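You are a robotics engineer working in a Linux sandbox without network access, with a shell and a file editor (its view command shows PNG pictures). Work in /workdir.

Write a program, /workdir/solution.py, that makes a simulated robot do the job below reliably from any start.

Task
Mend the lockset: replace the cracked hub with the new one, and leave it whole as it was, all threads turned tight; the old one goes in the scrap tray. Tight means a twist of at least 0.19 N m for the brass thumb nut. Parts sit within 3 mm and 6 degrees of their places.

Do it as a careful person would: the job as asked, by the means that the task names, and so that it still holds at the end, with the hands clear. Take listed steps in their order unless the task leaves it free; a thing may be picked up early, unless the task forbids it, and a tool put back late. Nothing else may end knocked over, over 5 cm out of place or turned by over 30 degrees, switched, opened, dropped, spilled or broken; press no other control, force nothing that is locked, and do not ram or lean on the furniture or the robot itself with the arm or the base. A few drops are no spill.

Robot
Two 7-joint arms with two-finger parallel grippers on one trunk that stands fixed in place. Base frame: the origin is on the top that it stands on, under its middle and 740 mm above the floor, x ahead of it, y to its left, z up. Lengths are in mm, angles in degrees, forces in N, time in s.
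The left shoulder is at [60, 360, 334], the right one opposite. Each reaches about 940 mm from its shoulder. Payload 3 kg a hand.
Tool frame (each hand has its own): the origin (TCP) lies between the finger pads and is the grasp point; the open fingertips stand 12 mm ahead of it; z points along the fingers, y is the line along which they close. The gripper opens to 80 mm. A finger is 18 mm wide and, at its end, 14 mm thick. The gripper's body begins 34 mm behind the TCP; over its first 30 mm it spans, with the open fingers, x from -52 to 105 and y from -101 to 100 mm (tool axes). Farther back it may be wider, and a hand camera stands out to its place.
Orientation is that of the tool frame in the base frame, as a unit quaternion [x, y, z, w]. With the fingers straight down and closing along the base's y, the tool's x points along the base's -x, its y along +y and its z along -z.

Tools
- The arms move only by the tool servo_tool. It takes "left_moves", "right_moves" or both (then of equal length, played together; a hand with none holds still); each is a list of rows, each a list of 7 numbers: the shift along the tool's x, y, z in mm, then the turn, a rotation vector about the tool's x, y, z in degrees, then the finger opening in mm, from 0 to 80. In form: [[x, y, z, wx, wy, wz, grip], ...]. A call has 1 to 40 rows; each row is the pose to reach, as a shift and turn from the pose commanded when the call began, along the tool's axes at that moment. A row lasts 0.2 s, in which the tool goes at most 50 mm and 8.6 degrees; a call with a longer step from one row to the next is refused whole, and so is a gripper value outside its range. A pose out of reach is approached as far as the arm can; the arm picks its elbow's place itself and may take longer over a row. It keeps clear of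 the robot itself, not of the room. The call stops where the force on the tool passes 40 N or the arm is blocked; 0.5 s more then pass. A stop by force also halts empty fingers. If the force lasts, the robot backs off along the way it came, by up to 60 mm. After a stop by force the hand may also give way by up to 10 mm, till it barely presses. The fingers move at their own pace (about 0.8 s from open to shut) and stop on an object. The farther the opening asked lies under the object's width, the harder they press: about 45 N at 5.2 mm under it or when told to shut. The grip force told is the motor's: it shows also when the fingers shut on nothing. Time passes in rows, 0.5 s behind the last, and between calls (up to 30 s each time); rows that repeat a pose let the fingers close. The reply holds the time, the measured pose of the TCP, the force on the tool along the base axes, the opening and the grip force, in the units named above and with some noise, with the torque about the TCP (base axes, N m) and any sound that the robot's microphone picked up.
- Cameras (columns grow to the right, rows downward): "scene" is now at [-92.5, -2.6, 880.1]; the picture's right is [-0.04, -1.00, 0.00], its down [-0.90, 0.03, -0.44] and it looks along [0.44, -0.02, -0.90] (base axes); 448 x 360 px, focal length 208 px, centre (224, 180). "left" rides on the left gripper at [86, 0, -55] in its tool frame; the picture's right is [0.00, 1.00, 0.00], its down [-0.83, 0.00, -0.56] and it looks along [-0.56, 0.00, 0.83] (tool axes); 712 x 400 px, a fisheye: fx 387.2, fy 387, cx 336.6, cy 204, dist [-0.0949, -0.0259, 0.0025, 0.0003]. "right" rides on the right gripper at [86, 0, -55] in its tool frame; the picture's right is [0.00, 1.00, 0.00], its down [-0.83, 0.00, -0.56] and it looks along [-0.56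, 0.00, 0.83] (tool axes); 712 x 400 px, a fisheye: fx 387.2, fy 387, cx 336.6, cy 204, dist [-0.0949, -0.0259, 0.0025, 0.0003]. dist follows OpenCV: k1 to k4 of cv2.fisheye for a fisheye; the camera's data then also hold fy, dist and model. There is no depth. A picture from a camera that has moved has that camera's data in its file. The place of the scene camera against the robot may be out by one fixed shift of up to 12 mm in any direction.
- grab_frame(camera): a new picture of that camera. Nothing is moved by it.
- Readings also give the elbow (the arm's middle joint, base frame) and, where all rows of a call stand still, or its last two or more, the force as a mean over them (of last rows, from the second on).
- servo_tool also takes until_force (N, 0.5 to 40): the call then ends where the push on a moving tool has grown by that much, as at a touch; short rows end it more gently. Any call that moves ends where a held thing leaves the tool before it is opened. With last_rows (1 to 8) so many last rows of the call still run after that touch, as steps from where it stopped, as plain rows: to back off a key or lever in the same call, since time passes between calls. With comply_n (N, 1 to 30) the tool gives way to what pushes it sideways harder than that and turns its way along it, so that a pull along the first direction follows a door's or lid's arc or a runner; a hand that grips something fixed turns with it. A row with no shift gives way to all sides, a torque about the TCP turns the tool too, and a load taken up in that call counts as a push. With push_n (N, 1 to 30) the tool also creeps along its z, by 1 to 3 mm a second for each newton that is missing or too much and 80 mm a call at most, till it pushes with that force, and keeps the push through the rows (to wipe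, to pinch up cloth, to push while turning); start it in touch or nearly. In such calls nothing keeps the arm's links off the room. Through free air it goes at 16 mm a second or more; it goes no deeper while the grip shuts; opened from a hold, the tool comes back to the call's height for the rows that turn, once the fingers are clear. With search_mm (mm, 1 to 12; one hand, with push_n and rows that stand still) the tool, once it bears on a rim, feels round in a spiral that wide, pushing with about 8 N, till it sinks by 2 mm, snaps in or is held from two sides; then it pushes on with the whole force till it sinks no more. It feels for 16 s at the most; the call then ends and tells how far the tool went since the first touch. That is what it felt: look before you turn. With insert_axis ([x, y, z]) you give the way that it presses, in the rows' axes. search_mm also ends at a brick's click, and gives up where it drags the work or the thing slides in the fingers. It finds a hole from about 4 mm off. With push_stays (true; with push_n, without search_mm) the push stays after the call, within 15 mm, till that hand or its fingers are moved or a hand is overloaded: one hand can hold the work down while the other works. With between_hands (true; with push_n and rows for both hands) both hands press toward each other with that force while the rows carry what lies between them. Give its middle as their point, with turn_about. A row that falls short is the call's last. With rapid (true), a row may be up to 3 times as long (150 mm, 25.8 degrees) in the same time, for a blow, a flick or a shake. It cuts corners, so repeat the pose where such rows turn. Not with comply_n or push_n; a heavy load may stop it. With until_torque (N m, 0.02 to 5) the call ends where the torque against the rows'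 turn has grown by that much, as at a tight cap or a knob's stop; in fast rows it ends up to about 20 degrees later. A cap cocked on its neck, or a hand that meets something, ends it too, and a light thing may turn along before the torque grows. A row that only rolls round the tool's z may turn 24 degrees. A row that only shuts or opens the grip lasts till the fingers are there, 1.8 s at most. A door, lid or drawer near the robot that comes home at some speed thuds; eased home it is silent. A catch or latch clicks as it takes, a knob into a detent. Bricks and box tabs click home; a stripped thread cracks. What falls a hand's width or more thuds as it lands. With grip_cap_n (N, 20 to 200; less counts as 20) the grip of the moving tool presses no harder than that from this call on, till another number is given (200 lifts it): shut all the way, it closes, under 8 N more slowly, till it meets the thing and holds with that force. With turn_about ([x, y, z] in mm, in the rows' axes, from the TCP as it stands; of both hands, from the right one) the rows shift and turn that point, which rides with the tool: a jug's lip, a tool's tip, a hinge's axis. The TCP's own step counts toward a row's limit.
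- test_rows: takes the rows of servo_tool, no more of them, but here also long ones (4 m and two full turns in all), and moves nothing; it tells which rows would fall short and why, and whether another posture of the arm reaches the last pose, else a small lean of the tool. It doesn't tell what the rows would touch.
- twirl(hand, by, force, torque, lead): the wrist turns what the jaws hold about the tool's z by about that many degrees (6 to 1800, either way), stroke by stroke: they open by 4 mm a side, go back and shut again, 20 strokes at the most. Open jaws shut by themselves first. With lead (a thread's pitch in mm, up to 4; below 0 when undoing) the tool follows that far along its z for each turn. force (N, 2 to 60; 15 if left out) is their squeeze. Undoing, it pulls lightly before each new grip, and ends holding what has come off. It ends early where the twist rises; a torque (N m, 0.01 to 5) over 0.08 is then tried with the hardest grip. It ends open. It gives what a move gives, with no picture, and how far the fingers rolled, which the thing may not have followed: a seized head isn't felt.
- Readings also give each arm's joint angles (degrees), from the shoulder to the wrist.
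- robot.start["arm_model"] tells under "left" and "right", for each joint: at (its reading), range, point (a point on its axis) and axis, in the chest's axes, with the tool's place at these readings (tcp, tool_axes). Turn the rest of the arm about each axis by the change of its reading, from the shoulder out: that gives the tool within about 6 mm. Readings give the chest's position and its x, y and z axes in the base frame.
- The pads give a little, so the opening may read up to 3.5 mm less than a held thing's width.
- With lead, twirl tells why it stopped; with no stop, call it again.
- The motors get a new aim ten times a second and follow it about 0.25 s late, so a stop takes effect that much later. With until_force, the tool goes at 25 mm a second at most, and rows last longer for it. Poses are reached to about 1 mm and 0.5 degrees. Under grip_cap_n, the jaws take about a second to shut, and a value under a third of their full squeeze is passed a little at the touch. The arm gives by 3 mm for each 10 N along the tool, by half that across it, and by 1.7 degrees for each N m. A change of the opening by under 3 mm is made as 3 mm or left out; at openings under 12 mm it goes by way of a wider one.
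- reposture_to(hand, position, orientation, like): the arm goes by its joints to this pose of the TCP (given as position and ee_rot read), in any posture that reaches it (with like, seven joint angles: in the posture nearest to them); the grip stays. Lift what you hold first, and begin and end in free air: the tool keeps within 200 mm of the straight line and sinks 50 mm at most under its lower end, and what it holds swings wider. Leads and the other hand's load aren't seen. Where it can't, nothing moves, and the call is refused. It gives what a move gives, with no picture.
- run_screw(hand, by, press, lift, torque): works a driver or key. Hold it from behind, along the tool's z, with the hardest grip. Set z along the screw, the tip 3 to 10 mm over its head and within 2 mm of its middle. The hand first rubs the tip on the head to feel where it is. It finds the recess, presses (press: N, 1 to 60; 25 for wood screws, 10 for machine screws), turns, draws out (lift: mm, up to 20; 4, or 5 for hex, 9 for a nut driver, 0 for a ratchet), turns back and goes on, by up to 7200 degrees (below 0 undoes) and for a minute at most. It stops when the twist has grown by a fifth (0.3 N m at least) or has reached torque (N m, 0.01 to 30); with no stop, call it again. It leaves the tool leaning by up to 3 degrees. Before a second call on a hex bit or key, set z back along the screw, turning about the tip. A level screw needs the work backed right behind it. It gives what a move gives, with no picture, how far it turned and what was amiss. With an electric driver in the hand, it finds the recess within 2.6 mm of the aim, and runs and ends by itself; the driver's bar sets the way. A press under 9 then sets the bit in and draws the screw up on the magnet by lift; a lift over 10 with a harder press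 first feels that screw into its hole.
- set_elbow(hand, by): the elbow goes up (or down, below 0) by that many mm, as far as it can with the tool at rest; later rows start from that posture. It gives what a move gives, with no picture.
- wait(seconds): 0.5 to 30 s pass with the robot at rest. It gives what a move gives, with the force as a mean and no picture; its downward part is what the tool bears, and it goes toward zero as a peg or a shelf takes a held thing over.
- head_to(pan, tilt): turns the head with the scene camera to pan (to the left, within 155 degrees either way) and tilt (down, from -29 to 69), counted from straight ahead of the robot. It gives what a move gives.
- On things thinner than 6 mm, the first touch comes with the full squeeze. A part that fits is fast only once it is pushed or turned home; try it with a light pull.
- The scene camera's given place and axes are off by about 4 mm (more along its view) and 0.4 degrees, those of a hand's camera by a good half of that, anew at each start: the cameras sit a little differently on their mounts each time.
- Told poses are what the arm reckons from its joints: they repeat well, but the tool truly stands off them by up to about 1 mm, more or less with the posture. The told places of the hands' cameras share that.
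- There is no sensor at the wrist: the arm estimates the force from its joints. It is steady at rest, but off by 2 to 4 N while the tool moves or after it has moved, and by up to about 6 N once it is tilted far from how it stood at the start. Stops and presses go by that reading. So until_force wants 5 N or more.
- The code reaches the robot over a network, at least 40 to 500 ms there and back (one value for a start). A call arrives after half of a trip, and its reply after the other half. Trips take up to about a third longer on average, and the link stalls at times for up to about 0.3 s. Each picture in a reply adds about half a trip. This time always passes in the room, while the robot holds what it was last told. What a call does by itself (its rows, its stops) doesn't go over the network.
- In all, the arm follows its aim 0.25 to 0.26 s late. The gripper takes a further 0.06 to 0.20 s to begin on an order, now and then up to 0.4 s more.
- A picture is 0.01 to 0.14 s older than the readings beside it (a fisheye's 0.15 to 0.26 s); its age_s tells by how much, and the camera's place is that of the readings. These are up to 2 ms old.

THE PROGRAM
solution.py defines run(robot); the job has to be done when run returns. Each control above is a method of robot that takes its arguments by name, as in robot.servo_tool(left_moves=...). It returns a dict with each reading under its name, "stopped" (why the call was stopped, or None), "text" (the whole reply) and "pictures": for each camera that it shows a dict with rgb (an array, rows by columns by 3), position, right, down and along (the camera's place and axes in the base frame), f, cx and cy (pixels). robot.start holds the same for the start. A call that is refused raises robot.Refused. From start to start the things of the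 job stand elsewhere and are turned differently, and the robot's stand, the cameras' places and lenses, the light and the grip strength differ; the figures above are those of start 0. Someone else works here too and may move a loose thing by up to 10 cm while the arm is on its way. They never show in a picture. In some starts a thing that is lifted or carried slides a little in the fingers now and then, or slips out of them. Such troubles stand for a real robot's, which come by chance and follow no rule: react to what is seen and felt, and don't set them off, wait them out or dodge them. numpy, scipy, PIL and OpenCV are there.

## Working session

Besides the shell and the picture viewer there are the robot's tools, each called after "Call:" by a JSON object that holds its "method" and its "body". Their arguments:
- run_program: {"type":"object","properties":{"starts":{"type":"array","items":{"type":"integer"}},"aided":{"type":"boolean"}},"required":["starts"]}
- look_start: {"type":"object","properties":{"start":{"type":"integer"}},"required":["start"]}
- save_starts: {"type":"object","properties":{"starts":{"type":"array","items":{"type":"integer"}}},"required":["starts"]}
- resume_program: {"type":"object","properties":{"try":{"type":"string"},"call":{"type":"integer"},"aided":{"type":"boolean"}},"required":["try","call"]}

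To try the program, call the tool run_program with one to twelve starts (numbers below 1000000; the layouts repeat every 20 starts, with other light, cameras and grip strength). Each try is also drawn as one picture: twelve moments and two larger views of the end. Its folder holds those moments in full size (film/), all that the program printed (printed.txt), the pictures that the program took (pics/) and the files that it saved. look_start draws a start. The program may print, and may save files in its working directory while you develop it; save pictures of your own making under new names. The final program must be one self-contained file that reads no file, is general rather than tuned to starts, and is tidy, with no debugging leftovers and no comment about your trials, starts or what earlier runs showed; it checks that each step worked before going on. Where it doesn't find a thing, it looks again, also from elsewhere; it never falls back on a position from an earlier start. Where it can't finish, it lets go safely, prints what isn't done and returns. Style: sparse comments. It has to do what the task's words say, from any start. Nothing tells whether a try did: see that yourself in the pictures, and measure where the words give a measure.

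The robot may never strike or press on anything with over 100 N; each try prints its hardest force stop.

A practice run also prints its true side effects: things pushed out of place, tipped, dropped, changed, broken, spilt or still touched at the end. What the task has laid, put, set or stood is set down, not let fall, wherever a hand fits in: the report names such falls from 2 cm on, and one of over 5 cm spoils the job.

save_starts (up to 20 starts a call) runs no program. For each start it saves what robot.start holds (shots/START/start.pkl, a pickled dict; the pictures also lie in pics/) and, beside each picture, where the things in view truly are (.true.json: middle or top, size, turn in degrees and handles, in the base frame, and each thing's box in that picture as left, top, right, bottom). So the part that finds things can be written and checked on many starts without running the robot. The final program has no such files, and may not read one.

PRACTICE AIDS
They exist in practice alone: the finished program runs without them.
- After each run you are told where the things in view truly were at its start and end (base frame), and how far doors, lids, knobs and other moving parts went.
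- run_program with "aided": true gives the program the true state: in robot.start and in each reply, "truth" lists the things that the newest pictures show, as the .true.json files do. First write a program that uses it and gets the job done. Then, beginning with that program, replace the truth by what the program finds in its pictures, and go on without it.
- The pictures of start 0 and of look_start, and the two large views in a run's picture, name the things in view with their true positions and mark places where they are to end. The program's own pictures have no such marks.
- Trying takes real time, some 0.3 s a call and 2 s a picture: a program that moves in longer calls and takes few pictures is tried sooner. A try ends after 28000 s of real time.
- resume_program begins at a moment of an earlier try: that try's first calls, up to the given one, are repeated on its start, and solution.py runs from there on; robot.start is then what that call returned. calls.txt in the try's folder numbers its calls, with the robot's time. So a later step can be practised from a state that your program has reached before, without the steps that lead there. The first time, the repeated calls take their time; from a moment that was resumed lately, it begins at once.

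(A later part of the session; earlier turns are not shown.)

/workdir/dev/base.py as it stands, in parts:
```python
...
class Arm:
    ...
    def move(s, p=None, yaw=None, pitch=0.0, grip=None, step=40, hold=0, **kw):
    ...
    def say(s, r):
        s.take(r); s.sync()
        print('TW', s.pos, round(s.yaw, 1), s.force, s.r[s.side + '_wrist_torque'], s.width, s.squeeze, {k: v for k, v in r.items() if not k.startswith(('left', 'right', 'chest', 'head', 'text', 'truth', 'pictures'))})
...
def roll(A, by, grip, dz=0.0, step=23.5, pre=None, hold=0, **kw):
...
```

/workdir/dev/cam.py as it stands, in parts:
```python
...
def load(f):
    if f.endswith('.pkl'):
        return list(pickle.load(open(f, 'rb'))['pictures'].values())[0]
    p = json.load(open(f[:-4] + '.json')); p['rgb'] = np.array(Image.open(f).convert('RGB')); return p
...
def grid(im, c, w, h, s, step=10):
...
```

Call:
{"method": "resume_program", "body": {"try": "003_start0", "call": 47, "aided": true}}

```text
start 0: the program ran to its end; ended at 287 s after 96 calls; force stops 0; side effects: none; picture: runs/008_start0/film.png
truly, at the start (base frame, mm): new hub middle [225.0, 23.0, 31.0], turned -175.0 degrees; lock cover middle [325.0, 170.0, 49.0], turned -90.0 degrees; knob rose middle [325.0, 138.0, 49.0], turned -90.0 degrees; porcelain door knob middle [325.0, 138.0, 64.0], turned -90.0 degrees; brass thumb nut middle [289.0, 231.0, 50.0], turned -90.0 degrees; brass thumb nut middle [361.0, 109.0, 50.0], turned -90.0 degrees; scrap tray top [405.0, -145.0, 16.0], turned -90.0 degrees; lock leaflet middle [605.0, 170.0, 133.0], turned -90.0 degrees; wax tin middle [890.0, 410.0, 175.0], turned 90.0 degrees; filler spreader middle [831.0, -357.0, 169.0], turned 95.0 degrees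; paint brush middle [952.0, -32.0, 167.0], turned 170.0 degrees; wax pad middle [880.0, 570.0, 175.0]; mud pan middle [1000.0, -350.0, 190.0], turned 90.0 degrees; scrap tray middle [405.0, -145.0, 23.0], turned -90.0 degrees
truly, at the end (base frame, mm): new hub middle [225.0, 23.0, 31.0], turned -175.0 degrees; lock cover middle [324.0, 171.0, 49.0], turned -90.0 degrees; knob rose middle [324.0, 139.0, 49.0], turned -90.0 degrees; porcelain door knob middle [424.0, 470.0, 57.0], turned -90.0 degrees; brass thumb nut middle [289.0, 232.0, 50.0], turned -146.0 degrees; brass thumb nut middle [360.0, 110.0, 50.0], turned -90.0 degrees; cracked hub middle [324.0, 139.0, 35.0], turned -90.0 degrees; scrap tray top [405.0, -145.0, 16.0], turned -90.0 degrees; lock case middle [324.0, 179.0, 34.0], turned -90.0 degrees; lock work board middle [325.0, 170.0, 24.0], turned -90.0 degrees; lock leaflet middle [605.0, 170.0, 133.0], turned -90.0 degrees; scrap tray middle [405.0, -145.0, 23.0], turned -90.0 degrees; wax pad middle [880.0, 570.0, 175.0]; wax tin middle [890.0, 410.0, 175.0], turned 90.0 degrees
truly, parts that move: small spray bottle trigger turns from 0 (shut) to 20 (open) degrees: -0 at the start, -0 to -0 on the way, -0 at the end
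9.  231.8  57.4] 180.1 0.0 [ 0.3 -1.2 -0.3] -0.12 32.6 0.1  256.7 
MV r [288.6 231.   57.4] 180.1 0 {'grip_cap_n': 60} -> [288.8 231.7  57.4] [ 0.1 -1.3 -0.5] 23.7 45.1  t 258.0
RL -1.5 0  -> [288.8 231.8  57.4] 178.6 0.4 [-0.5  0.1  0.2] 0.11 23.7 44.6  259.3 
RL -1.5 0  -> [288.8 231.8  57.4] 177.1 0.2 [-1.4 -1.7  2.2] 0.28 23.7 45.2  260.6 
RL -1.5 0  -> [288.8 231.9  57.3] 175.6 0.4 [-0.9 -0.7  1.9] 0.16 23.7 44.9  261.8 
RL -1.5 0  -> [288.8 231.9  57.3] 174.1 0.3 [-0.3  1.4  1.5] 0.09 23.7 45.1  263.1 
RL -1.5 0  -> [288.8 231.9  57.3] 172.6 0.3 [-0.4  0.7  0.1] 0.14 23.7 45.0  264.4 
RL -1.5 0  -> [288.8 231.9  57.3] 171.1 0.6 [-0.1  1.8  0.7] 0.16 23.7 45.3  265.8 
RL -1.5 0  -> [288.8 231.9  57.3] 169.6 0.4 [-0.4  1.1 -0.4] 0.1 23.7 45.2  267.1 
RL -1.5 0  -> [288.8 231.9  57.3] 168.1 0.4 [-0.6  1.3 -0.3] 0.2 23.7 45.2  268.4 
RL -1.5 0  -> [288.8 231.9  57.3] 166.6 0.3 [-2.5  0.3 -0.4] 0.45 23.7 45.1  269.7 
RL -1.5 0  -> [288.8 231.9  57.3] 165.1 0.7 [-1.8  0.   0.1] 0.44 23.7 45.2  271.0 
RL -1.5 0  -> [288.7 232.   57.3] 163.6 0.4 [-0.8 -0.8  0.1] 0.4 23.7 44.7  272.2 
RL -1.5 0  -> [288.7 232.   57.3] 162.1 0.2 [-0.4 -1.5  2.4] 0.34 23.7 44.7  273.5 
RL -1.5 0  -> [288.6 232.1  57.2] 160.6 0.5 [-0.7  0.6 -0.2] 0.12 23.7 44.7  274.8 
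RL -1.5 0  -> [288.6 232.1  57.2] 159.1 0.4 [ 0.2 -0.4  1. ] 0.3 24.1 45.6  276.1 
RL -1.5 0  -> [288.5 232.1  57.2] 157.6 0.5 [0.3 0.4 0.1] 0.15 24.1 45.1  277.4 
RL -1.5 0  -> [288.5 232.2  57.2] 156.1 0.5 [-0.4 -1.5  0.3] 0.18 24.1 45.0  278.7 
RL -1.5 0  -> [288.5 232.2  57.2] 154.6 -0.0 [0.7 0.3 1.2] 0.09 24.1 44.9  280.0 
RL -1.5 0  -> [288.5 232.3  57.2] 153.1 0.2 [ 0.2 -2.1  1.7] 0.08 24.1 45.0  281.3 
RL -1.5 0  -> [288.5 232.3  57.2] 151.6 0.4 [0.5 0.7 0.4] 0.05 24.1 44.9  282.6 
RL -1.5 0  -> [288.6 232.3  57.3] 150.1 0.1 [ 0.8 -0.3  2.3] 0.15 24.1 44.7  283.9 
44.7
right_joint angles: [27.6, 50.8, 44.8, 104.1, -48.4, 46.4, -52.7]
right_elbow: [282.8, -178.0, 488.0]
right joints allow a turn about the tool's z of: [230.0, -160.0]
chest position: [-0.2, -0.0, 334.1]
chest axes: [[1.0, 0.0, 0.0], [0.0, 1.0, 0.0], [0.0, 0.0, 1.0]]
head pan, tilt: [-2.2, 64.1]
   TRUTH brass thumb nut [289.0, 232.0, 50.0] [25.0, 25.0, 14.0] -146.0 0 [43.0, 57.0]
   TRUTH brass thumb nut [360.0, 110.0, 50.0] [25.0, 25.0, 14.0] -90.0 0 [43.0, 57.0]
MV r [288.6 231.   57.4] 150.1 33  -> [288.5 232.3  57.2] [0.7 0.6 0.8] 32.9 0.0  t 285.2
MV r [289. 231. 100.] 150.1 33  -> [288.7 232.1 100. ] [-1.  -0.4 -0.3] 32.9 0.1  t 287.2
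```

```bash
cd /workdir; grep -v -e "361.0, 109" -e "360.0, 1" runs/008_start0/printed.txt | sed -e 's/the force on the tool changed by as much as was asked//' -e 's/\[25.0, 25.0, 14.0\]//' | cut -c1-150 | head -85
```

```text
MV l [400. 300. 300.] -0.1 79.9  -> [399.4 299.8 300.8] [ 0.6  1.6 -1.4] 79.9 0.1  t 79.1
MV l [500. 480. 330.] -0.1 79.9  -> [499.6 478.8 330.9] [ 0.9  2.1 -1. ] 79.9 0.1  t 81.8
MV r [400. -50. 330.] 0.0 79.9  -> [399.2 -49.7 329.2] [ 1.4  0.6 -0.7] 79.9 0.1  t 84.1
MV r [289. 231. 120.] 0 34  -> [288.6 231.3 119.8] [ 0.5 -0.9  0.5] 33.7 0.0  t 87.0
MV r [289. 231.  70.] 0 34  -> [288.9 231.2  70.2] [ 1.  -0.8  0.5] 33.7 0.1  t 88.1
MV r [289. 231.  58.] 0 34 {'until_force': 8} -> [289.1 231.3  58. ] [0.8 0.3 1.9] 33.7 0.1  t 89.4
MV r [289. 231.  58.] 0 0 {'grip_cap_n': 30} -> [289.  231.3  57.9] [ 0.6 -1.1  3.7] 24.1 26.5  t 90.9
RL 1.0 0  -> [289.1 231.2  57.9] 1.0 -0.2 [0.6 0.2 1.7] -0.03 24.1 26.5  92.2 
RL 1.0 0  -> [289.  231.2  57.9] 2.0 -0.4 [0.8 0.  1.5] -0.07 24.1 26.4  93.5 
RL 1.0 0  -> [289.  231.2  57.9] 3.0 -0.3 [-0.1 -1.4  2.3] -0.04 24.1 26.5  94.8 
RL 1.0 0  -> [289.  231.2  57.9] 4.0 -0.4 [ 0.3 -1.3  1.9] 0.0 24.1 26.4  96.1 
RL 1.0 0  -> [289.1 231.2  57.9] 5.0 -0.2 [0.  0.7 1.1] 0.08 24.1 26.0  97.4 
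RL 1.0 0  -> [289.1 231.2  57.9] 6.0 -0.4 [-0.8 -1.1  1.9] 0.03 24.1 25.8  98.7 
RL 1.0 0  -> [289.2 231.2  57.9] 7.0 -0.1 [0.  0.7 2.3] 0.02 24.1 26.0  100.0 
RL 283 0  -> [288.5 231.1  58.5] 290.0 0.2 [-3.7 -0.3  0. ] -0.14 23.7 24.8  103.3 
RL -290 33  -> [289.9 231.3  58.7] 0.0 -0.6 [-0.8 -2.2  0.2] -0.14 32.6 0.0  107.0 
RL 290 0  -> [290.4 230.4  59.4] 290.0 0.2 [-1.  -3.7  0.3] -0.02 24.1 26.5  111.0 
RL -290 33  -> [289.3 231.2  59.3] 0.0 -0.3 [-0.6 -0.6  0.6] 0.03 32.9 0.0  114.9 
RL 290 0  -> [288.6 231.   60. ] 290.0 0.4 [-3.4  0.4  0.8] -0.06 24.1 26.5  119.0 
RL -290 33  -> [289.2 231.5  60.6] 0.0 -0.3 [ 0.8 -1.   1. ] 0.03 33.3 0.1  122.7 
RL 290 0  -> [289.4 230.7  59.9] 290.0 0.1 [ 0.6 -1.3  0.7] -0.01 23.7 26.9  127.6 
RL -290 33  -> [289.8 230.8  61.5] 0.0 -0.1 [-0.4  1.4  0.1] -0.04 32.6 0.1  131.5 
RL 290 0  -> [289.9 230.7  61.9] 290.0 0.1 [-0.8 -3.7 -0.2] -0.11 24.1 25.9  135.4 
   TRUTH brass thumb nut [289.0, 231.0, 53.0]  -94.0 0 [46.0, 60.0]
RL -290 33  -> [289.3 230.9  60.9] 0.0 0.0 [0.8 0.5 0.6] -0.07 32.9 0.0  140.1 
RL 290 0  -> [289.  230.6  61.5] 290.0 0.1 [-0.2 -0.6  0.2] -0.09 24.1 26.6  144.2 
RL -290 33  -> [289.9 230.3  62.5] 0.0 -0.5 [ 0.3  0.4 -0.6] -0.17 33.3 0.1  148.3 
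RL 290 0  -> [289.6 230.4  62.2] 290.0 -0.0 [-2.4  0.9  0.7] -0.06 23.7 26.3  152.4 
RL -290 33  -> [289.4 230.6  63. ] 0.0 -0.6 [-0.6  0.7 -0.3] -0.17 32.6 0.1  156.1 
RL 290 0  -> [289.1 230.8  63.2] 290.0 -0.0 [ 0.1  1.1 -1.4] -0.07 24.1 26.7  160.2 
   TRUTH brass thumb nut [288.0, 231.0, 55.0]  56.0 0 [48.0, 62.0]
RL -200 33  -> [288.9 230.5  62.8] 90.0 -0.3 [-0.2 -0.3  0.8] -0.03 32.9 0.1  163.4 
TW [288.9 230.1  68.5] 290.0 [-0.1 -0.9 -0.6] [0.18, -0.13, -0.24] 24.1 25.6 {'stopped': 'it has come off its thread and is still held', 'time_s': 172
   TRUTH brass thumb nut [288.0, 230.0, 60.0]  -106.0 0 [53.0, 67.0]
MV r [289. 231.  85.] 290.0 0  -> [289.  230.9  85.2] [-0.2 -0.5 -0.9] 24.1 26.0  t 174.2
MV r [289. 231.  85.] 280 0  -> [288.6 230.9  85.6] [-0.7  0.3 -1.4] 24.1 26.3  t 175.2
MV r [291.2 231.   75. ] 280 0  -> [291.1 230.9  75.1] [0.6 0.2 0.3] 24.1 26.2  t 176.4
MV r [291.2 231.   56. ] 280 0 {'until_force': 7} -> [291.5 231.2  70.7] [ 0.  -1.   0.9] 24.1 26.3 stopped in row 6 (right hand): the force on the to
   TRUTH brass thumb nut [291.0, 231.0, 62.0]  -116.0 0 [55.0, 69.0]
MV r [291.5 231.2  75. ] 280 0  -> [291.6 231.2  74.7] [-1.3 -0.9 -1.4] 24.1 26.0  t 179.3
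MV r [290.4 231.   75. ] 280 0  -> [290.7 231.   74.6] [-0.6 -1.3 -0.2] 24.1 26.2  t 180.2
MV r [290.4 231.   56. ] 280 0 {'until_force': 7} -> [290.6 231.1  69.4] [-0.3  0.   2.4] 24.1 26.1 stopped in row 5 (right hand): the force on the to
   TRUTH brass thumb nut [290.0, 231.0, 61.0]  -116.0 1 [54.0, 68.0]
MV r [290.6 231.1  75. ] 280 0  -> [290.  231.1  74.8] [ 0.1  0.5 -1.4] 24.1 25.9  t 183.1
MV r [289.7 231.   75. ] 280 0  -> [290.1 231.2  74.9] [ 0.2  0.4 -1.4] 24.1 26.3  t 184.0
MV r [289.7 231.   56. ] 280 0 {'until_force': 7} -> [289.5 230.8  63.3] [ 0.5 -1.3  0.7] 24.1 25.7 stopped in row 8 (right hand): the force on the to
   TRUTH brass thumb nut [289.0, 231.0, 55.0]  -117.0 0 [48.0, 62.0]
MV r [289.5 230.8  75. ] 280 0  -> [289.5 230.6  75. ] [-0.2 -0.2 -1.1] 24.1 25.7  t 187.7
MV r [289. 231.  75.] 280 0  -> [288.7 230.7  74.5] [ 0.  -0.2 -0.5] 24.1 25.9  t 188.5
MV r [289. 231.  56.] 280 0 {'until_force': 7} -> [289.2 230.6  63.5] [-1.7 -0.5  1. ] 24.1 25.7 stopped in row 8 (right hand): the force on the tool 
   TRUTH brass thumb nut [289.0, 230.0, 55.0]  -117.0 0 [48.0, 62.0]
MV r [289.2 230.6  62.5] 280 0  -> [289.2 230.6  63.5] [-1.8 -1.2  3.4] 24.1 26.3  t 191.9
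RL -290 0 {'until_torque': 0.2} -> [289.  230.4  62.6] -10 -0.3 [ 0.  -2.1  2.2] 0.09 24.1 25.9  196.7 
   TRUTH brass thumb nut [289.0, 230.0, 54.0]  -48.0 0 [47.0, 61.0]
RL 290 33  -> [289.  231.1  61.5] 280 0.4 [ 0.2 -0.9  1. ] 0.0 32.9 0.0  200.7 
RL -290 0 {'until_torque': 0.2} -> [288.5 231.4  61.2] -10 -0.2 [-1.3  2.   0.3] -0.07 24.1 26.2  204.8 
   TRUTH brass thumb nut [289.0, 231.0, 54.0]  22.0 0 [46.0, 61.0]
RL 290 33  -> [289.2 230.5  61.2] 280 0.1 [-1.2 -0.6  0.5] -0.05 33.3 0.0  208.8 
RL -290 0 {'until_torque': 0.2} -> [289.3 231.4  60.7] -10 -0.1 [0.  0.4 1.5] -0.08 23.7 25.9  214.5 
RL 290 33  -> [289.2 230.9  60.2] 280 0.3 [ 0.9 -0.3 -0.9] -0.1 32.6 0.0  218.2 
RL -290 0 {'until_torque': 0.2} -> [289.1 230.9  59.7] -10 0.1 [-0.4  0.6  0.8] -0.11 24.1 25.4  223.2 
   TRUTH brass thumb nut [288.0, 231.0, 52.0]  163.0 0 [45.0, 59.0]
RL 290 33  -> [288.5 230.2  59.5] 280 0.3 [-0.4 -0.9 -0.2] -0.05 32.9 0.1  227.2 
RL -290 0 {'until_torque': 0.2} -> [289.1 230.9  59. ] -10 -0.4 [-0.9 -1.1  1.2] -0.11 24.1 25.8  232.1 
RL 290 33  -> [289.4 230.6  58.5] 280 0.1 [ 0.6  0.2 -0.5] -0.01 33.3 0.0  236.0 
RL -290 0 {'until_torque': 0.2} -> [289.2 231.   58.5] -10 -0.3 [-0.6 -0.6  1.8] -0.06 23.7 26.5  240.1 
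RL 290 33  -> [289.  231.   58.6] 280 0.1 [-0.8  0.7 -0.3] 0.0 32.6 0.1  244.0 
RL -290 0 {'until_torque': 0.2} -> [288.8 231.   57.9] -10 -0.1 [-2.1 -0.1  3.1] -0.05 24.1 26.0  247.9 
RL 290 33  -> [289.2 230.5  57.4] 280 0.3 [ 0.4 -0.3 -0.2] -0.06 32.9 0.1  251.6 
RL -290 0 {'until_torque': 0.2} -> [288.6 231.   57.4] 120.1 0.0 [-1.5 -2.7  2.6] 0.15 23.7 24.3 stopped in row 10 (right hand): the torque grew by th
   TRUTH brass thumb nut [288.0, 231.0, 50.0]  -133.0 0 [43.0, 57.0]
RL 60 33  -> [289.  231.8  57.4] 180.1 0.0 [ 0.3 -1.2 -0.3] -0.12 32.6 0.1  256.7 
MV r [288.6 231.   57.4] 180.1 0 {'grip_cap_n': 60} -> [288.8 231.7  57.4] [ 0.1 -1.3 -0.5] 23.7 45.1  t 258.0
RL -1.5 0  -> [288.8 231.8  57.4] 178.6 0.4 [-0.5  0.1  0.2] 0.11 23.7 44.6  259.3 
RL -1.5 0  -> [288.8 231.8  57.4] 177.1 0.2 [-1.4 -1.7  2.2] 0.28 23.7 45.2  260.6 
RL -1.5 0  -> [288.8 231.9  57.3] 175.6 0.4 [-0.9 -0.7  1.9] 0.16 23.7 44.9  261.8 
RL -1.5 0  -> [288.8 231.9  57.3] 174.1 0.3 [-0.3  1.4  1.5] 0.09 23.7 45.1  263.1 
RL -1.5 0  -> [288.8 231.9  57.3] 172.6 0.3 [-0.4  0.7  0.1] 0.14 23.7 45.0  264.4 
RL -1.5 0  -> [288.8 231.9  57.3] 171.1 0.6 [-0.1  1.8  0.7] 0.16 23.7 45.3  265.8 
RL -1.5 0  -> [288.8 231.9  57.3] 169.6 0.4 [-0.4  1.1 -0.4] 0.1 23.7 45.2  267.1 
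RL -1.5 0  -> [288.8 231.9  57.3] 168.1 0.4 [-0.6  1.3 -0.3] 0.2 23.7 45.2  268.4 
RL -1.5 0  -> [288.8 231.9  57.3] 166.6 0.3 [-2.5  0.3 -0.4] 0.45 23.7 45.1  269.7 
RL -1.5 0  -> [288.8 231.9  57.3] 165.1 0.7 [-1.8  0.   0.1] 0.44 23.7 45.2  271.0 
RL -1.5 0  -> [288.7 232.   57.3] 163.6 0.4 [-0.8 -0.8  0.1] 0.4 23.7 44.7  272.2 
RL -1.5 0  -> [288.7 232.   57.3] 162.1 0.2 [-0.4 -1.5  2.4] 0.34 23.7 44.7  273.5 
```

```bash
cd /workdir; cat dev/base.py > solution.py; cat >> solution.py <<'E'

def ny(A):
    r = A.robot.grab_frame(camera='right')
    for t in r['truth']:
        if 'nut' in t['name'] and t['centre'][1] > 200: print('      NUT', t['centre'], t['yaw'])
def run(robot):
    L = Arm(robot, 'left'); A = Arm(robot, 'right')
    L.move([400, 300, 300]); L.move([500, 480, 330])
    A.move([400, -50, 330])
    x, y = 289, 231
    A.move([x, y, 120], 100, grip=34); A.move([x, y, 70]); A.move([x, y, 57], step=5, until_force=8)
    A.move(grip=0, grip_cap_n=200)
    roll(A, 120, 0); ny(A)
    roll(A, -200, 0, until_torque=0.2); ny(A)
    roll(A, 120, 0); ny(A)
    roll(A, -140, 0, step=4, until_torque=0.2); ny(A)
    roll(A, 120, 0); ny(A)
    for T in (0.15, 0.2, 0.25, 0.3, 0.4, 0.6, 1.0):
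        r = robot.twirl(hand='right', by=200, force=20, lead=0.8, torque=T); print('T', T); A.say(r); ny(A)
        A.grip = 34
    A.move(yaw=200, grip=34); A.move(grip=0, grip_cap_n=200)
    for k in range(3):
        r = roll(A, -40, 0, step=8); ny(A)
    print(r['text'][-200:], r.keys())
    A.move(grip=33); A.move([x, y, 100], step=8)
E
```

```text
(no output)
```

Call:
{"method": "resume_program", "body": {"try": "003_start0", "call": 47, "aided": true}}

```text
start 0: the program ran to its end; ended at 267 s after 41 calls; force stops 0; side effects: none; picture: runs/009_start0/film.png
truly, at the start (base frame, mm): new hub middle [225.0, 23.0, 31.0], turned -175.0 degrees; lock cover middle [325.0, 170.0, 49.0], turned -90.0 degrees; knob rose middle [325.0, 138.0, 49.0], turned -90.0 degrees; porcelain door knob middle [325.0, 138.0, 64.0], turned -90.0 degrees; brass thumb nut middle [289.0, 231.0, 50.0], turned -90.0 degrees; brass thumb nut middle [361.0, 109.0, 50.0], turned -90.0 degrees; scrap tray top [405.0, -145.0, 16.0], turned -90.0 degrees; lock leaflet middle [605.0, 170.0, 133.0], turned -90.0 degrees; wax tin middle [890.0, 410.0, 175.0], turned 90.0 degrees; filler spreader middle [831.0, -357.0, 169.0], turned 95.0 degrees; paint brush middle [952.0, -32.0, 167.0], turned 170.0 degrees; wax pad middle [880.0, 570.0, 175.0]; mud pan middle [1000.0, -350.0, 190.0], turned 90.0 degrees; scrap tray middle [405.0, -145.0, 23.0], turned -90.0 degrees
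truly, at the end (base frame, mm): new hub middle [225.0, 23.0, 31.0], turned -175.0 degrees; lock cover middle [325.0, 170.0, 49.0], turned -91.0 degrees; knob rose middle [324.0, 138.0, 49.0], turned -91.0 degrees; porcelain door knob middle [424.0, 470.0, 57.0], turned -90.0 degrees; brass thumb nut middle [290.0, 231.0, 50.0], turned -120.0 degrees; brass thumb nut middle [360.0, 108.0, 50.0], turned -91.0 degrees; cracked hub middle [324.0, 138.0, 35.0], turned -91.0 degrees; scrap tray top [405.0, -145.0, 16.0], turned -90.0 degrees; lock case middle [325.0, 178.0, 34.0], turned -91.0 degrees; lock work board middle [325.0, 170.0, 24.0], turned -90.0 degrees; lock leaflet middle [605.0, 170.0, 133.0], turned -90.0 degrees; scrap tray middle [405.0, -145.0, 23.0], turned -90.0 degrees; wax pad middle [880.0, 570.0, 175.0]; wax tin middle [890.0, 410.0, 175.0], turned 90.0 degrees; small spray bottle middle [840.0, 750.0, 272.0], turned 90.0 degrees
 2.0, 'strokes': 2}
      NUT [288.0, 231.0, 50.0] -97.0
T 0.25
TW [289.  230.8  55.5] 93.3 [-1.8 -1.1  0.8] [0.07, -0.23, -0.03] 37.7 0.0 {'stopped': 'the twist at the wrist rose to the torque asked for', 'time_s': 155.8, 'fingers rolled': 63.0, 'strokes': 3}
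      NUT [288.0, 231.0, 50.0] -99.0
T 0.3
TW [288.7 230.4  55.5] 73.7 [ 0.1 -0.2 -0.4] [0.1, -0.15, -0.04] 37.4 0.0 {'stopped': None, 'time_s': 176.8, 'fingers rolled': 200.0, 'strokes': 3}
      NUT [288.0, 231.0, 50.0] -101.0
T 0.4
TW [289.1 230.7  55.6] 82.8 [-1.1 -0.8 -0.6] [0.1, -0.23, -0.1] 38.5 0.0 {'stopped': 'the twist at the wrist rose to the torque asked for', 'time_s': 213.6, 'fingers rolled': 167.0, 'strokes': 5}
      NUT [289.0, 231.0, 50.0] -112.0
T 0.6
TW [289.1 230.7  55.3] 62.7 [-2.  -0.2  1.2] [0.09, -0.36, -0.04] 37.4 0.1 {'stopped': None, 'time_s': 232.5, 'fingers rolled': 200.0, 'strokes': 3}
      NUT [289.0, 231.0, 50.0] -113.0
T 1.0
TW [289.6 230.7  55.4] 42.8 [-0.7 -0.7  0.7] [0.13, -0.2, -0.08] 38.5 0.0 {'stopped': None, 'time_s': 251.5, 'fingers rolled': 200.0, 'strokes': 3}
      NUT [289.0, 231.0, 50.0] -113.0
MV r [289.6 230.7  55.4] 200 34  -> [289.7 230.6  55.7] [-0.1 -0.9 -0.4] 34.4 0.0  t 256.7
MV r [289.6 230.7  55.4] 200 0 {'grip_cap_n': 200} -> [289.1 230.7  55.6] [-0.3 -0.4 -0.1] 23.7 45.1  t 257.9
RL -40 0  -> [289.1 231.6  55.3] 160 0.2 [0.2 1.8 0.2] 0.33 23.7 45.2  259.5 
      NUT [290.0, 231.0, 50.0] -119.0
RL -40 0  -> [290.6 231.3  55.6] 120 0.4 [1.  3.1 0.5] 0.04 24.1 44.9  261.5 
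      NUT [290.0, 231.0, 50.0] -119.0
RL -40 0  -> [290.2 230.4  55.5] 80 -0.1 [1.8 0.  1.1] -0.17 23.7 44.8  263.5 
      NUT [290.0, 231.0, 50.0] -120.0
525.9]
right joints allow a turn about the tool's z of: [160.0, -230.0]
chest position: [-0.2, -0.0, 334.1]
chest axes: [[1.0, 0.0, 0.0], [0.0, 1.0, 0.0], [0.0, 0.0, 1.0]]
head pan, tilt: [-2.2, 64.1] dict_keys(['stopped', 'text', 'time_s', 'left_position', 'left_ee_rot', 'left_force', 'left_wrist_torque', 'left_gripper_width', 'left_grip_force', 'left_joint angles', 'left_elbow', 'right_position', 'right_ee_rot', 'right_force', 'right_wrist_torque', 'right_gripper_width', 'right_grip_force', 'right_joint angles', 'right_elbow', "right joints allow a turn about the tool's z of", 'chest position', 'chest axes', 'head pan, tilt', 'truth', 'pictures'])
MV r [289.6 230.7  55.4] 80 33  -> [289.4 230.6  55.3] [-0.5 -0.9  0.3] 32.6 0.1  t 264.9
MV r [289. 231. 100.] 80 33  -> [289.3 231.3 100.2] [-1.2 -1.  -0.1] 32.6 0.0  t 266.8
```

```bash
cd /workdir; tail -n +7 runs/009_start0/printed.txt | cut -c1-330 | head -36
```

```text
MV r [289. 231.  57.] 100 0 {'grip_cap_n': 200} -> [289.  230.6  56.6] [-1.4 -1.6  0.9] 23.7 45.4  t 91.1
RL 120 0  -> [289.  230.7  56.8] 220 -0.0 [-0.2 -0.9  2.1] -0.11 23.7 45.2  93.0 
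      NUT [288.0, 231.0, 50.0] 27.0
RL -200 0 {'until_torque': 0.2} -> [289.2 230.9  56.6] 100.1 0.0 [-1.8 -1.3  2.3] -0.13 23.7 45.0 stopped in row 6 (right hand): the torque grew by the amount asked; the commanded pose is  95.9 
      NUT [288.0, 231.0, 50.0] -94.0
RL 120 0  -> [289.  230.9  56.8] 220.1 0.4 [-0.7  1.  -0.2] -0.05 23.7 45.2  98.1 
      NUT [288.0, 231.0, 50.0] 27.0
RL -140 0 {'until_torque': 0.2} -> [288.8 230.6  56.6] 100.7 0.0 [-1.2 -0.6  0.6] -0.34 23.7 44.6 stopped in row 31 (right hand): the torque grew by the amount asked; the commanded pose is 107.2 
      NUT [288.0, 231.0, 50.0] -93.0
RL 120 0  -> [289.  230.8  56.8] 220.7 0.5 [-0.6 -0.1  0.7] -0.03 23.7 45.1  109.5 
      NUT [288.0, 231.0, 50.0] 27.0
T 0.15
TW [289.  230.7  56.5] 162.8 [-0.1 -0.3  0. ] [0.08, -0.13, -0.05] 37.7 0.0 {'stopped': 'the twist at the wrist rose to the torque asked for', 'time_s': 125.3, 'fingers rolled': 110.0, 'strokes': 3}
      NUT [288.0, 231.0, 50.0] -93.0
T 0.2
TW [288.7 230.8  56.2] 158.6 [0.1 0.  1. ] [0.18, -0.09, -0.18] 37.7 0.1 {'stopped': 'the twist at the wrist rose to the torque asked for', 'time_s': 138.8, 'fingers rolled': 2.0, 'strokes': 2}
      NUT [288.0, 231.0, 50.0] -97.0
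T 0.25
TW [289.  230.8  55.5] 93.3 [-1.8 -1.1  0.8] [0.07, -0.23, -0.03] 37.7 0.0 {'stopped': 'the twist at the wrist rose to the torque asked for', 'time_s': 155.8, 'fingers rolled': 63.0, 'strokes': 3}
      NUT [288.0, 231.0, 50.0] -99.0
T 0.3
TW [288.7 230.4  55.5] 73.7 [ 0.1 -0.2 -0.4] [0.1, -0.15, -0.04] 37.4 0.0 {'stopped': None, 'time_s': 176.8, 'fingers rolled': 200.0, 'strokes': 3}
      NUT [288.0, 231.0, 50.0] -101.0
T 0.4
TW [289.1 230.7  55.6] 82.8 [-1.1 -0.8 -0.6] [0.1, -0.23, -0.1] 38.5 0.0 {'stopped': 'the twist at the wrist rose to the torque asked for', 'time_s': 213.6, 'fingers rolled': 167.0, 'strokes': 5}
      NUT [289.0, 231.0, 50.0] -112.0
T 0.6
TW [289.1 230.7  55.3] 62.7 [-2.  -0.2  1.2] [0.09, -0.36, -0.04] 37.4 0.1 {'stopped': None, 'time_s': 232.5, 'fingers rolled': 200.0, 'strokes': 3}
      NUT [289.0, 231.0, 50.0] -113.0
T 1.0
TW [289.6 230.7  55.4] 42.8 [-0.7 -0.7  0.7] [0.13, -0.2, -0.08] 38.5 0.0 {'stopped': None, 'time_s': 251.5, 'fingers rolled': 200.0, 'strokes': 3}
      NUT [289.0, 231.0, 50.0] -113.0
MV r [289.6 230.7  55.4] 200 34  -> [289.7 230.6  55.7] [-0.1 -0.9 -0.4] 34.4 0.0  t 256.7
MV r [289.6 230.7  55.4] 200 0 {'grip_cap_n': 200} -> [289.1 230.7  55.6] [-0.3 -0.4 -0.1] 23.7 45.1  t 257.9
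RL -40 0  -> [289.1 231.6  55.3] 160 0.2 [0.2 1.8 0.2] 0.33 23.7 45.2  259.5 
      NUT [290.0, 231.0, 50.0] -119.0
```

```bash
cd /workdir
cat > dev/vis.py <<'E'
import numpy as np, cv2
from scipy.spatial.transform import Rotation as Rot


def sample(img, uv):
    flat = uv.reshape(-1, uv.shape[-2], 2).astype(np.float32)
    out = cv2.remap(img, flat[..., 0], flat[..., 1], cv2.INTER_LINEAR, borderMode=cv2.BORDER_REPLICATE)
    return out.reshape(uv.shape[:-1] + img.shape[2:])


class View:
    """A picture with its camera; mount corrects the told camera pose (mm and degrees in camera axes)."""

    def __init__(self, pic, mount=None):
        self.pic = pic
        self.img = cv2.GaussianBlur(np.asarray(pic['rgb'], np.float32), (0, 0), 0.6)
        self.remount(np.zeros(6) if mount is None else mount)

    def remount(self, mount):
        told = np.array([self.pic[k] for k in ('right', 'down', 'along')], float)
        self.eye = np.array(self.pic['position'], float) + mount[:3] @ told
        self.axes = Rot.from_rotvec(mount[3:6], degrees=True).as_matrix() @ told
        self.lens = mount[6:] if len(mount) > 6 else np.zeros(3)

    def pixels(self, points):
        c, q = self.pic, (np.asarray(points, float) - self.eye) @ self.axes.T
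        r = np.hypot(q[..., 0], q[..., 1]) + 1e-9
        if 'dist' in c:
            t = np.minimum(np.arctan2(r, q[..., 2]), 1.3)
            scale = t * np.polyval([*c['dist'][::-1], 1.0], t * t) / r
        else:
            scale = 1 / np.maximum(q[..., 2], 1.0)
        return q[..., :2] * scale[..., None] * [c['f'], c.get('fy', c['f'])] * (1 + self.lens[0] / 100) + [c['cx'], c['cy']] + self.lens[1:]

    def sees(self, uv, margin=3):
        h, w = self.img.shape[:2]
        ok = (uv[..., 0] > margin) & (uv[..., 0] < w - margin) & (uv[..., 1] > margin) & (uv[..., 1] < h - margin)
        if 'dist' in self.pic:
            ok &= np.hypot(uv[..., 0] - self.pic['cx'], uv[..., 1] - self.pic['cy']) < 0.86 * self.pic['f']
        return ok

    def edges(self, shape, reach):
        """Nearest strong edge across each outline point: pixel, normal and strength."""
        uv = self.pixels(shape[:, :3])
        along = self.pixels(shape[:, :3] + 0.3 * shape[:, 3:6]) - uv
        along /= np.linalg.norm(along, axis=1, keepdims=True) + 1e-9
        normal = along[:, ::-1] * [-1, 1]
        steps = np.arange(-reach - 1.5, reach + 1.6, 0.5)
        line = uv[:, None] + steps[:, None] * normal[:, None]
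        profile = sum(sample(self.img, line + k * along[:, None]) for k in (-1, 0, 1)) / 3
        change = (profile[:, 2:] - profile[:, :-2]) / np.sqrt(profile.mean(2)[:, 1:-1, None] + 25) * 10
        strength = np.linalg.norm(change, axis=2) / np.sqrt(3)
        strength *= np.where(shape[:, 6:7] * change.sum(2) > 0, 0.1, 1.0)
        mid = strength[:, 1:-1]
        peak = (mid >= strength[:, :-2]) & (mid >= strength[:, 2:])
        best = np.argmax(peak * np.sqrt(mid) * np.exp(-0.5 * (steps[2:-2] / reach) ** 2), axis=1)
        rows = np.arange(len(uv))
        a, b, c = (strength[rows, best + k] for k in range(3))
        offset = steps[best + 2] + 0.5 * np.clip((a - c) / (2 * (a - 2 * b + c) - 1e-9), -1, 1)
        return uv + offset[:, None] * normal, normal, b * peak[rows, best] * self.sees(uv)


# An outline is an array of rows: point, tangent (counter-clockwise), polarity (1 lighter inside, -1 darker, 0 either).
def circle(x, y, z, r, sign=0, arc=(0, 360), n=None):
    n = n or max(12, int(np.radians(arc[1] - arc[0]) * r / 1.2))
    a = np.radians(arc[0] + (arc[1] - arc[0]) * (np.arange(n) + 0.5) / n)
    return np.c_[x + r * np.cos(a), y + r * np.sin(a), np.full(n, z), -np.sin(a), np.cos(a), np.zeros(n), np.full(n, sign)]


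def line(a, b, sign=0, n=None, gap=1.5):
    a, b = np.array(a, float), np.array(b, float)
    length = np.linalg.norm(b - a)
    n = n or max(3, int(length / gap))
    t = np.linspace(0.8, length - 0.8, n)[:, None] / length
    return np.c_[a + t * (b - a), np.tile((b - a) / length, (n, 1)), np.full(n, sign)]


def box(x0, x1, y0, y1, z, sign=0, gap=1.5, n=None):
    c = [(x0, y0, z), (x1, y0, z), (x1, y1, z), (x0, y1, z)]
    return np.vstack([line(c[k], c[(k + 1) % 4], sign, n, gap) for k in range(4)])


def turn(pose):
    return Rot.from_rotvec([pose[4], pose[5], 0], degrees=True) * Rot.from_euler('z', pose[3], degrees=True)


def placed(shape, pose):
    """pose: x, y, z, yaw, and the lean about the base's x and y."""
    m = turn(pose).as_matrix()
    return np.c_[shape[:, :3] @ m.T + pose[:3], shape[:, 3:6] @ m.T, shape[:, 6]]


def solve(views, model, start, slack, reaches=(7, 5, 3, 2, 2)):
    """Fit model(params, view) -> outline to the edges. slack is each parameter's prior spread (0: fixed).
    Returns the parameters and the share of the visible outline that lies on an edge."""
    start, slack = np.array(start, float), np.array(slack, float)
    free, x = np.flatnonzero(slack), start.copy()
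    for reach in reaches:
        found = [v.edges(model(x, v), reach) for v in views]
        weight = np.concatenate([np.clip((s - 1.5) / 6, 0, 1) for _, _, s in found])

        def misfit(p):
            return np.concatenate([((v.pixels(s[:, :3]) - uv) * n).sum(1)
                                   for v, (uv, n, _) in zip(views, found) for s in [model(p, v)]])

        r = misfit(x)
        jac = np.stack([(misfit(x + 0.01 * np.eye(len(x))[k]) - r) / 0.01 for k in free], 1)
        step = np.zeros(len(free))
        for spread in (reach, 0.6 * reach, 0.4 * reach, 0.25 * reach, 0.25 * reach):
            w = weight / (1 + ((r + jac @ step) / spread) ** 2) ** 2
            prior = 1 / slack[free] ** 2
            step = -np.linalg.solve(jac.T @ (jac * w[:, None]) + np.diag(prior),
                                    jac.T @ (w * r) + prior * (x - start)[free])
        x[free] += step
    r = misfit(x)
    seen = np.concatenate([v.sees(uv) for v, (uv, _, _) in zip(views, found)])
    solve.rms = np.sqrt((w * r * r).sum() / w.sum())
    return x, ((np.abs(r) < 0.9) & (weight > 0.3)).sum() / max(seen.sum(), 0.5 * len(seen))
E
cat > dev/dbg.py <<'E'
import sys; sys.path.insert(0,'/workdir/dev')
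from cam import load, Image, grid
from vis import *
np.set_printoptions(precision=2, suppress=True, linewidth=200)
def overlay(v, shape, zoom=3, pad=12, size=None, gam=0.7):
    uv = v.pixels(shape[:, :3]); ok = v.sees(uv, 0); uv = uv[ok]
    lo = np.maximum(uv.min(0) - pad, 0).astype(int); hi = np.minimum(uv.max(0) + pad, v.img.shape[1::-1]).astype(int)
    im = (255 * (np.asarray(v.pic['rgb'])[lo[1]:hi[1], lo[0]:hi[0]] / 255.) ** gam).astype(np.uint8)
    if size: zoom = min(size[0] / im.shape[1], size[1] / im.shape[0])
    im = cv2.resize(im, None, fx=zoom, fy=zoom, interpolation=cv2.INTER_CUBIC)
    for p in ((uv - lo + .5) * zoom - .5): cv2.circle(im, tuple(np.round(p * 4).astype(int)), 4, (0, 255, 0), -1, cv2.LINE_AA, 2)
    im = np.ascontiguousarray(im[::-1, ::-1])
    if size:
        o = np.zeros((size[1], size[0], 3), np.uint8); im = im[:size[1], :size[0]]; o[:im.shape[0], :im.shape[1]] = im; im = o
    return im
def sheet(ims, cols, f='/workdir/v/a.png'):
    ims = list(ims); ims += [np.zeros_like(ims[0])] * (-len(ims) % cols)
    Image.fromarray(np.vstack([np.hstack(ims[k:k + cols]) for k in range(0, len(ims), cols)])).save(f)
def vtop(v, c, w, h, s, step=5, gam=0.7):
    a, b = np.meshgrid((np.arange(int(w * s)) + .5) / s - w / 2, (np.arange(int(h * s)) + .5) / s - h / 2)
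    m = v.pixels(np.stack([c[0] - b, c[1] - a, a * 0 + c[2]], -1)).astype(np.float32)
    im = cv2.remap(np.ascontiguousarray(v.pic['rgb']), m[..., 0], m[..., 1], cv2.INTER_CUBIC)
    return grid((255 * (im / 255.) ** gam).astype(np.uint8), c, w, h, s, step)
E
cat > dev/t1.py <<'E'
from dbg import *
d='/workdir/runs/002_start0/'
V=[View(load(d+n+'.pkl')) for n in ['lock0','lock1','lock2','lock3']]
def shape(g):
    rn,rh,kx,kr,k0,k1,w0,w1,zk=g
    s=[circle(x,y,57,rn,n=60) for x,y in((36,-61),(-36,61))]+[circle(x,y,57,rh,-1,n=16) for x,y in((36,-61),(-36,61))]
    s+=[box(-50,50,-75,75,43,n=40)]
    s+=[circle(kx,18,zk,kr,-1,arc=(-140,140),n=20),line((k0,18+w0,zk),(k1,18+w1,zk),-1,n=12),line((k1,18+w1,zk),(k1,18-w1,zk),-1,n=5),line((k1,18-w1,zk),(k0,18-w0,zk),-1,n=12)]
    return np.vstack(s)
def model(p,v):
    v.remount(p[6:15]); return placed(shape(p[15:]),p[:6])
x0=np.r_[325,170,0,0,0,0, np.zeros(9), 12.5,2.8,7,4.2,3,-11,1.3,3.2,57]
sl=np.r_[5,5,0,1,0,0, 3,3,3,.3,.3,.3,0,0,0, np.zeros(9)]
x,q=solve(V,model,x0,sl,(12,10,8,6,4,3,2,2)); print(x,q,solve.rms)
sl[15:]=1
x,q=solve(V,model,x,sl,(3,2,2,2)); print(x,q,solve.rms)
sheet([overlay(v,model(x,v),size=(800,520)) for v in V],2)
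sl[12:15]=3; sl[2]=1
x,q=solve(V,model,x,sl,(3,2,2,2)); print(x,q,solve.rms)
E
cd dev; time python3 t1.py
```

```text
[323.7  170.12   0.    -0.16   0.     0.     1.11   0.38  -0.92   0.37  -0.08  -0.01   0.     0.     0.    12.5    2.8    7.     4.2    3.   -11.     1.3    3.2   57.  ] 0.5503258508327299 0.2877436474212958
[323.67 170.1    0.    -0.07   0.     0.     0.96  -0.36  -0.74   0.55  -0.14   0.05   0.     0.     0.    12.09   2.78   6.9    4.88   2.88 -10.74   0.36   2.05  57.24] 0.6821144098479363 0.2321870897425135
[323.67 170.12  -0.32  -0.03   0.     0.     1.01  -0.54  -1.03   0.63  -0.17   0.11   0.27   0.22   0.34  12.08   2.79   6.76   4.98   2.88 -10.74   0.34   2.02  57.4 ] 0.6835626357711803 0.22081283872184926
real	0m2.411s
user	0m2.324s
sys	0m0.121s
```

View /workdir/v/a.png

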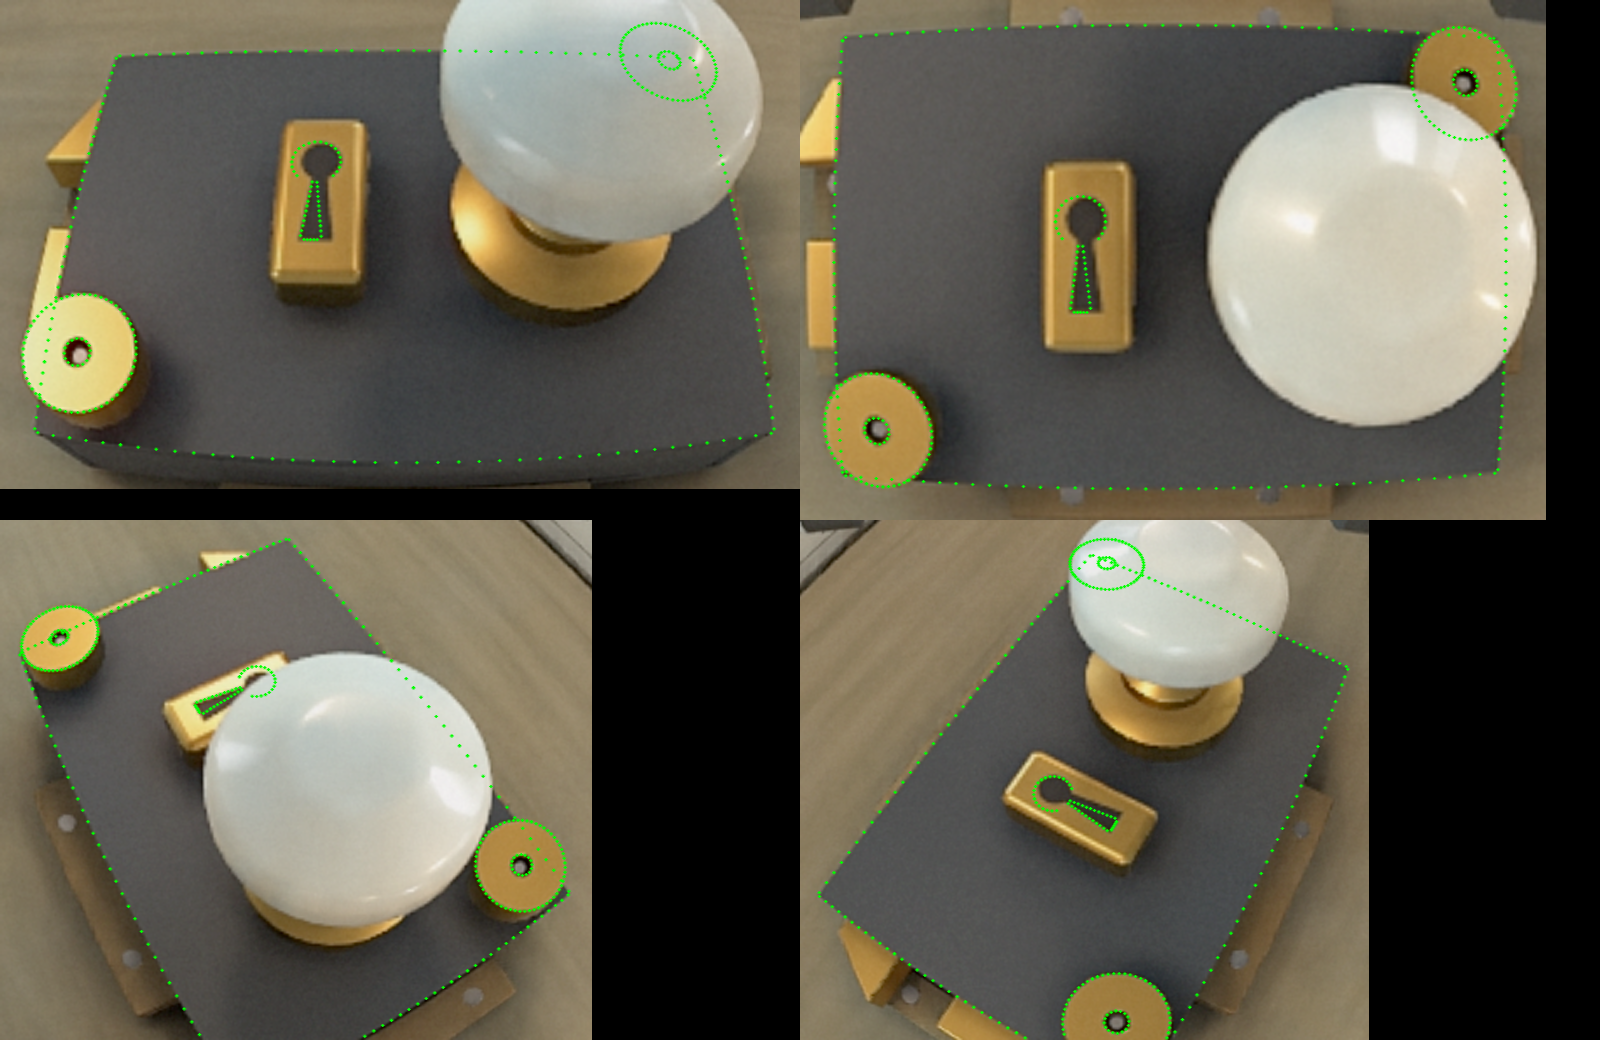

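```bash
cd /workdir/dev; cat > t2.py <<'E'
from dbg import *
d='/workdir/runs/006_start0/'
V=[View(load(d+n+'.pkl')) for n in ['i0','i1','i2','i3']]
def shape(g):
    t,lx,ly,le,lw,rr,sq,hx,hy,ye=g
    s=[box(-50,50,-75,75,40,n=40),box(-50+t,50-t,-75+t,75-t,40,-1,n=40)]
    s+=[line((lx-lw,ly-6,38),(lx-lw,ye,38),1),line((lx+lw,ye,38),(lx+lw,ly-6,38),1),line((lx-lw,ye,38),(lx+lw,ye,38),1),circle(lx,ly,38,le,1,arc=(-30,210))]
    s+=[circle(hx,hy,54,rr,1),box(hx-sq,hx+sq,hy-sq,hy+sq,54,-1)]
    return np.vstack(s)
def model(p,v):
    v.remount(p[6:12]); return placed(shape(p[12:]),p[:6])
x0=np.r_[324.5,170.5,0,0,0,0, 0,-4,0,0,0,0, 3,-20,15.5,7,6.8,9,4.3,0,-32,-42.5]
sl=np.r_[5,5,0,1,0,0, 3,3,3,.3,.3,.3, np.zeros(10)]
x,q=solve(V,model,x0,sl,(12,10,8,6,4,3,2,2)); print(x,q,solve.rms)
sl[12:]=1
x,q=solve(V,model,x,sl,(3,2,2,2)); print(x,q,solve.rms)
np.save('mr0.npy',x[6:12])
m=x[6:12]
d7='/workdir/runs/007_start0/'
j1=View(load(d7+'j1.pkl'),m); c0=View(load(d+'c0.pkl'),m); c5=V[2]
c=np.array([x[0],x[1],0]).round(1)
ims=[overlay(v,model(x,v),size=(700,480)) for v in V[1:3]]
ims+=[vtop(j1,[324.4,145,19],70,48,10,gam=.5),vtop(c0,[324.5,187,57],70,48,10)]
ims+=[vtop(V[0],[324.4,235,34],87.5,60,8,gam=.6),vtop(View(load(d7+'m0.pkl'),m),[225,23,22],70,48,10)]
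sheet(ims,2)
E
python3 t2.py
```

```text
[325.37 169.51   0.     0.03   0.     0.     0.24  -7.26  -3.69   0.67  -0.09   0.22   3.   -20.    15.5    7.     6.8    9.     4.3    0.   -32.   -42.5 ] 0.4983888292158969 0.34654649730725606
[324.78 169.73   0.     0.71   0.     0.    -0.27  -6.75  -3.11   0.53  -0.29   0.86   3.66 -18.79  15.63   7.05   6.73   9.44   4.23  -0.08 -32.24 -42.44] 0.737406216505895 0.29101634669576054
```

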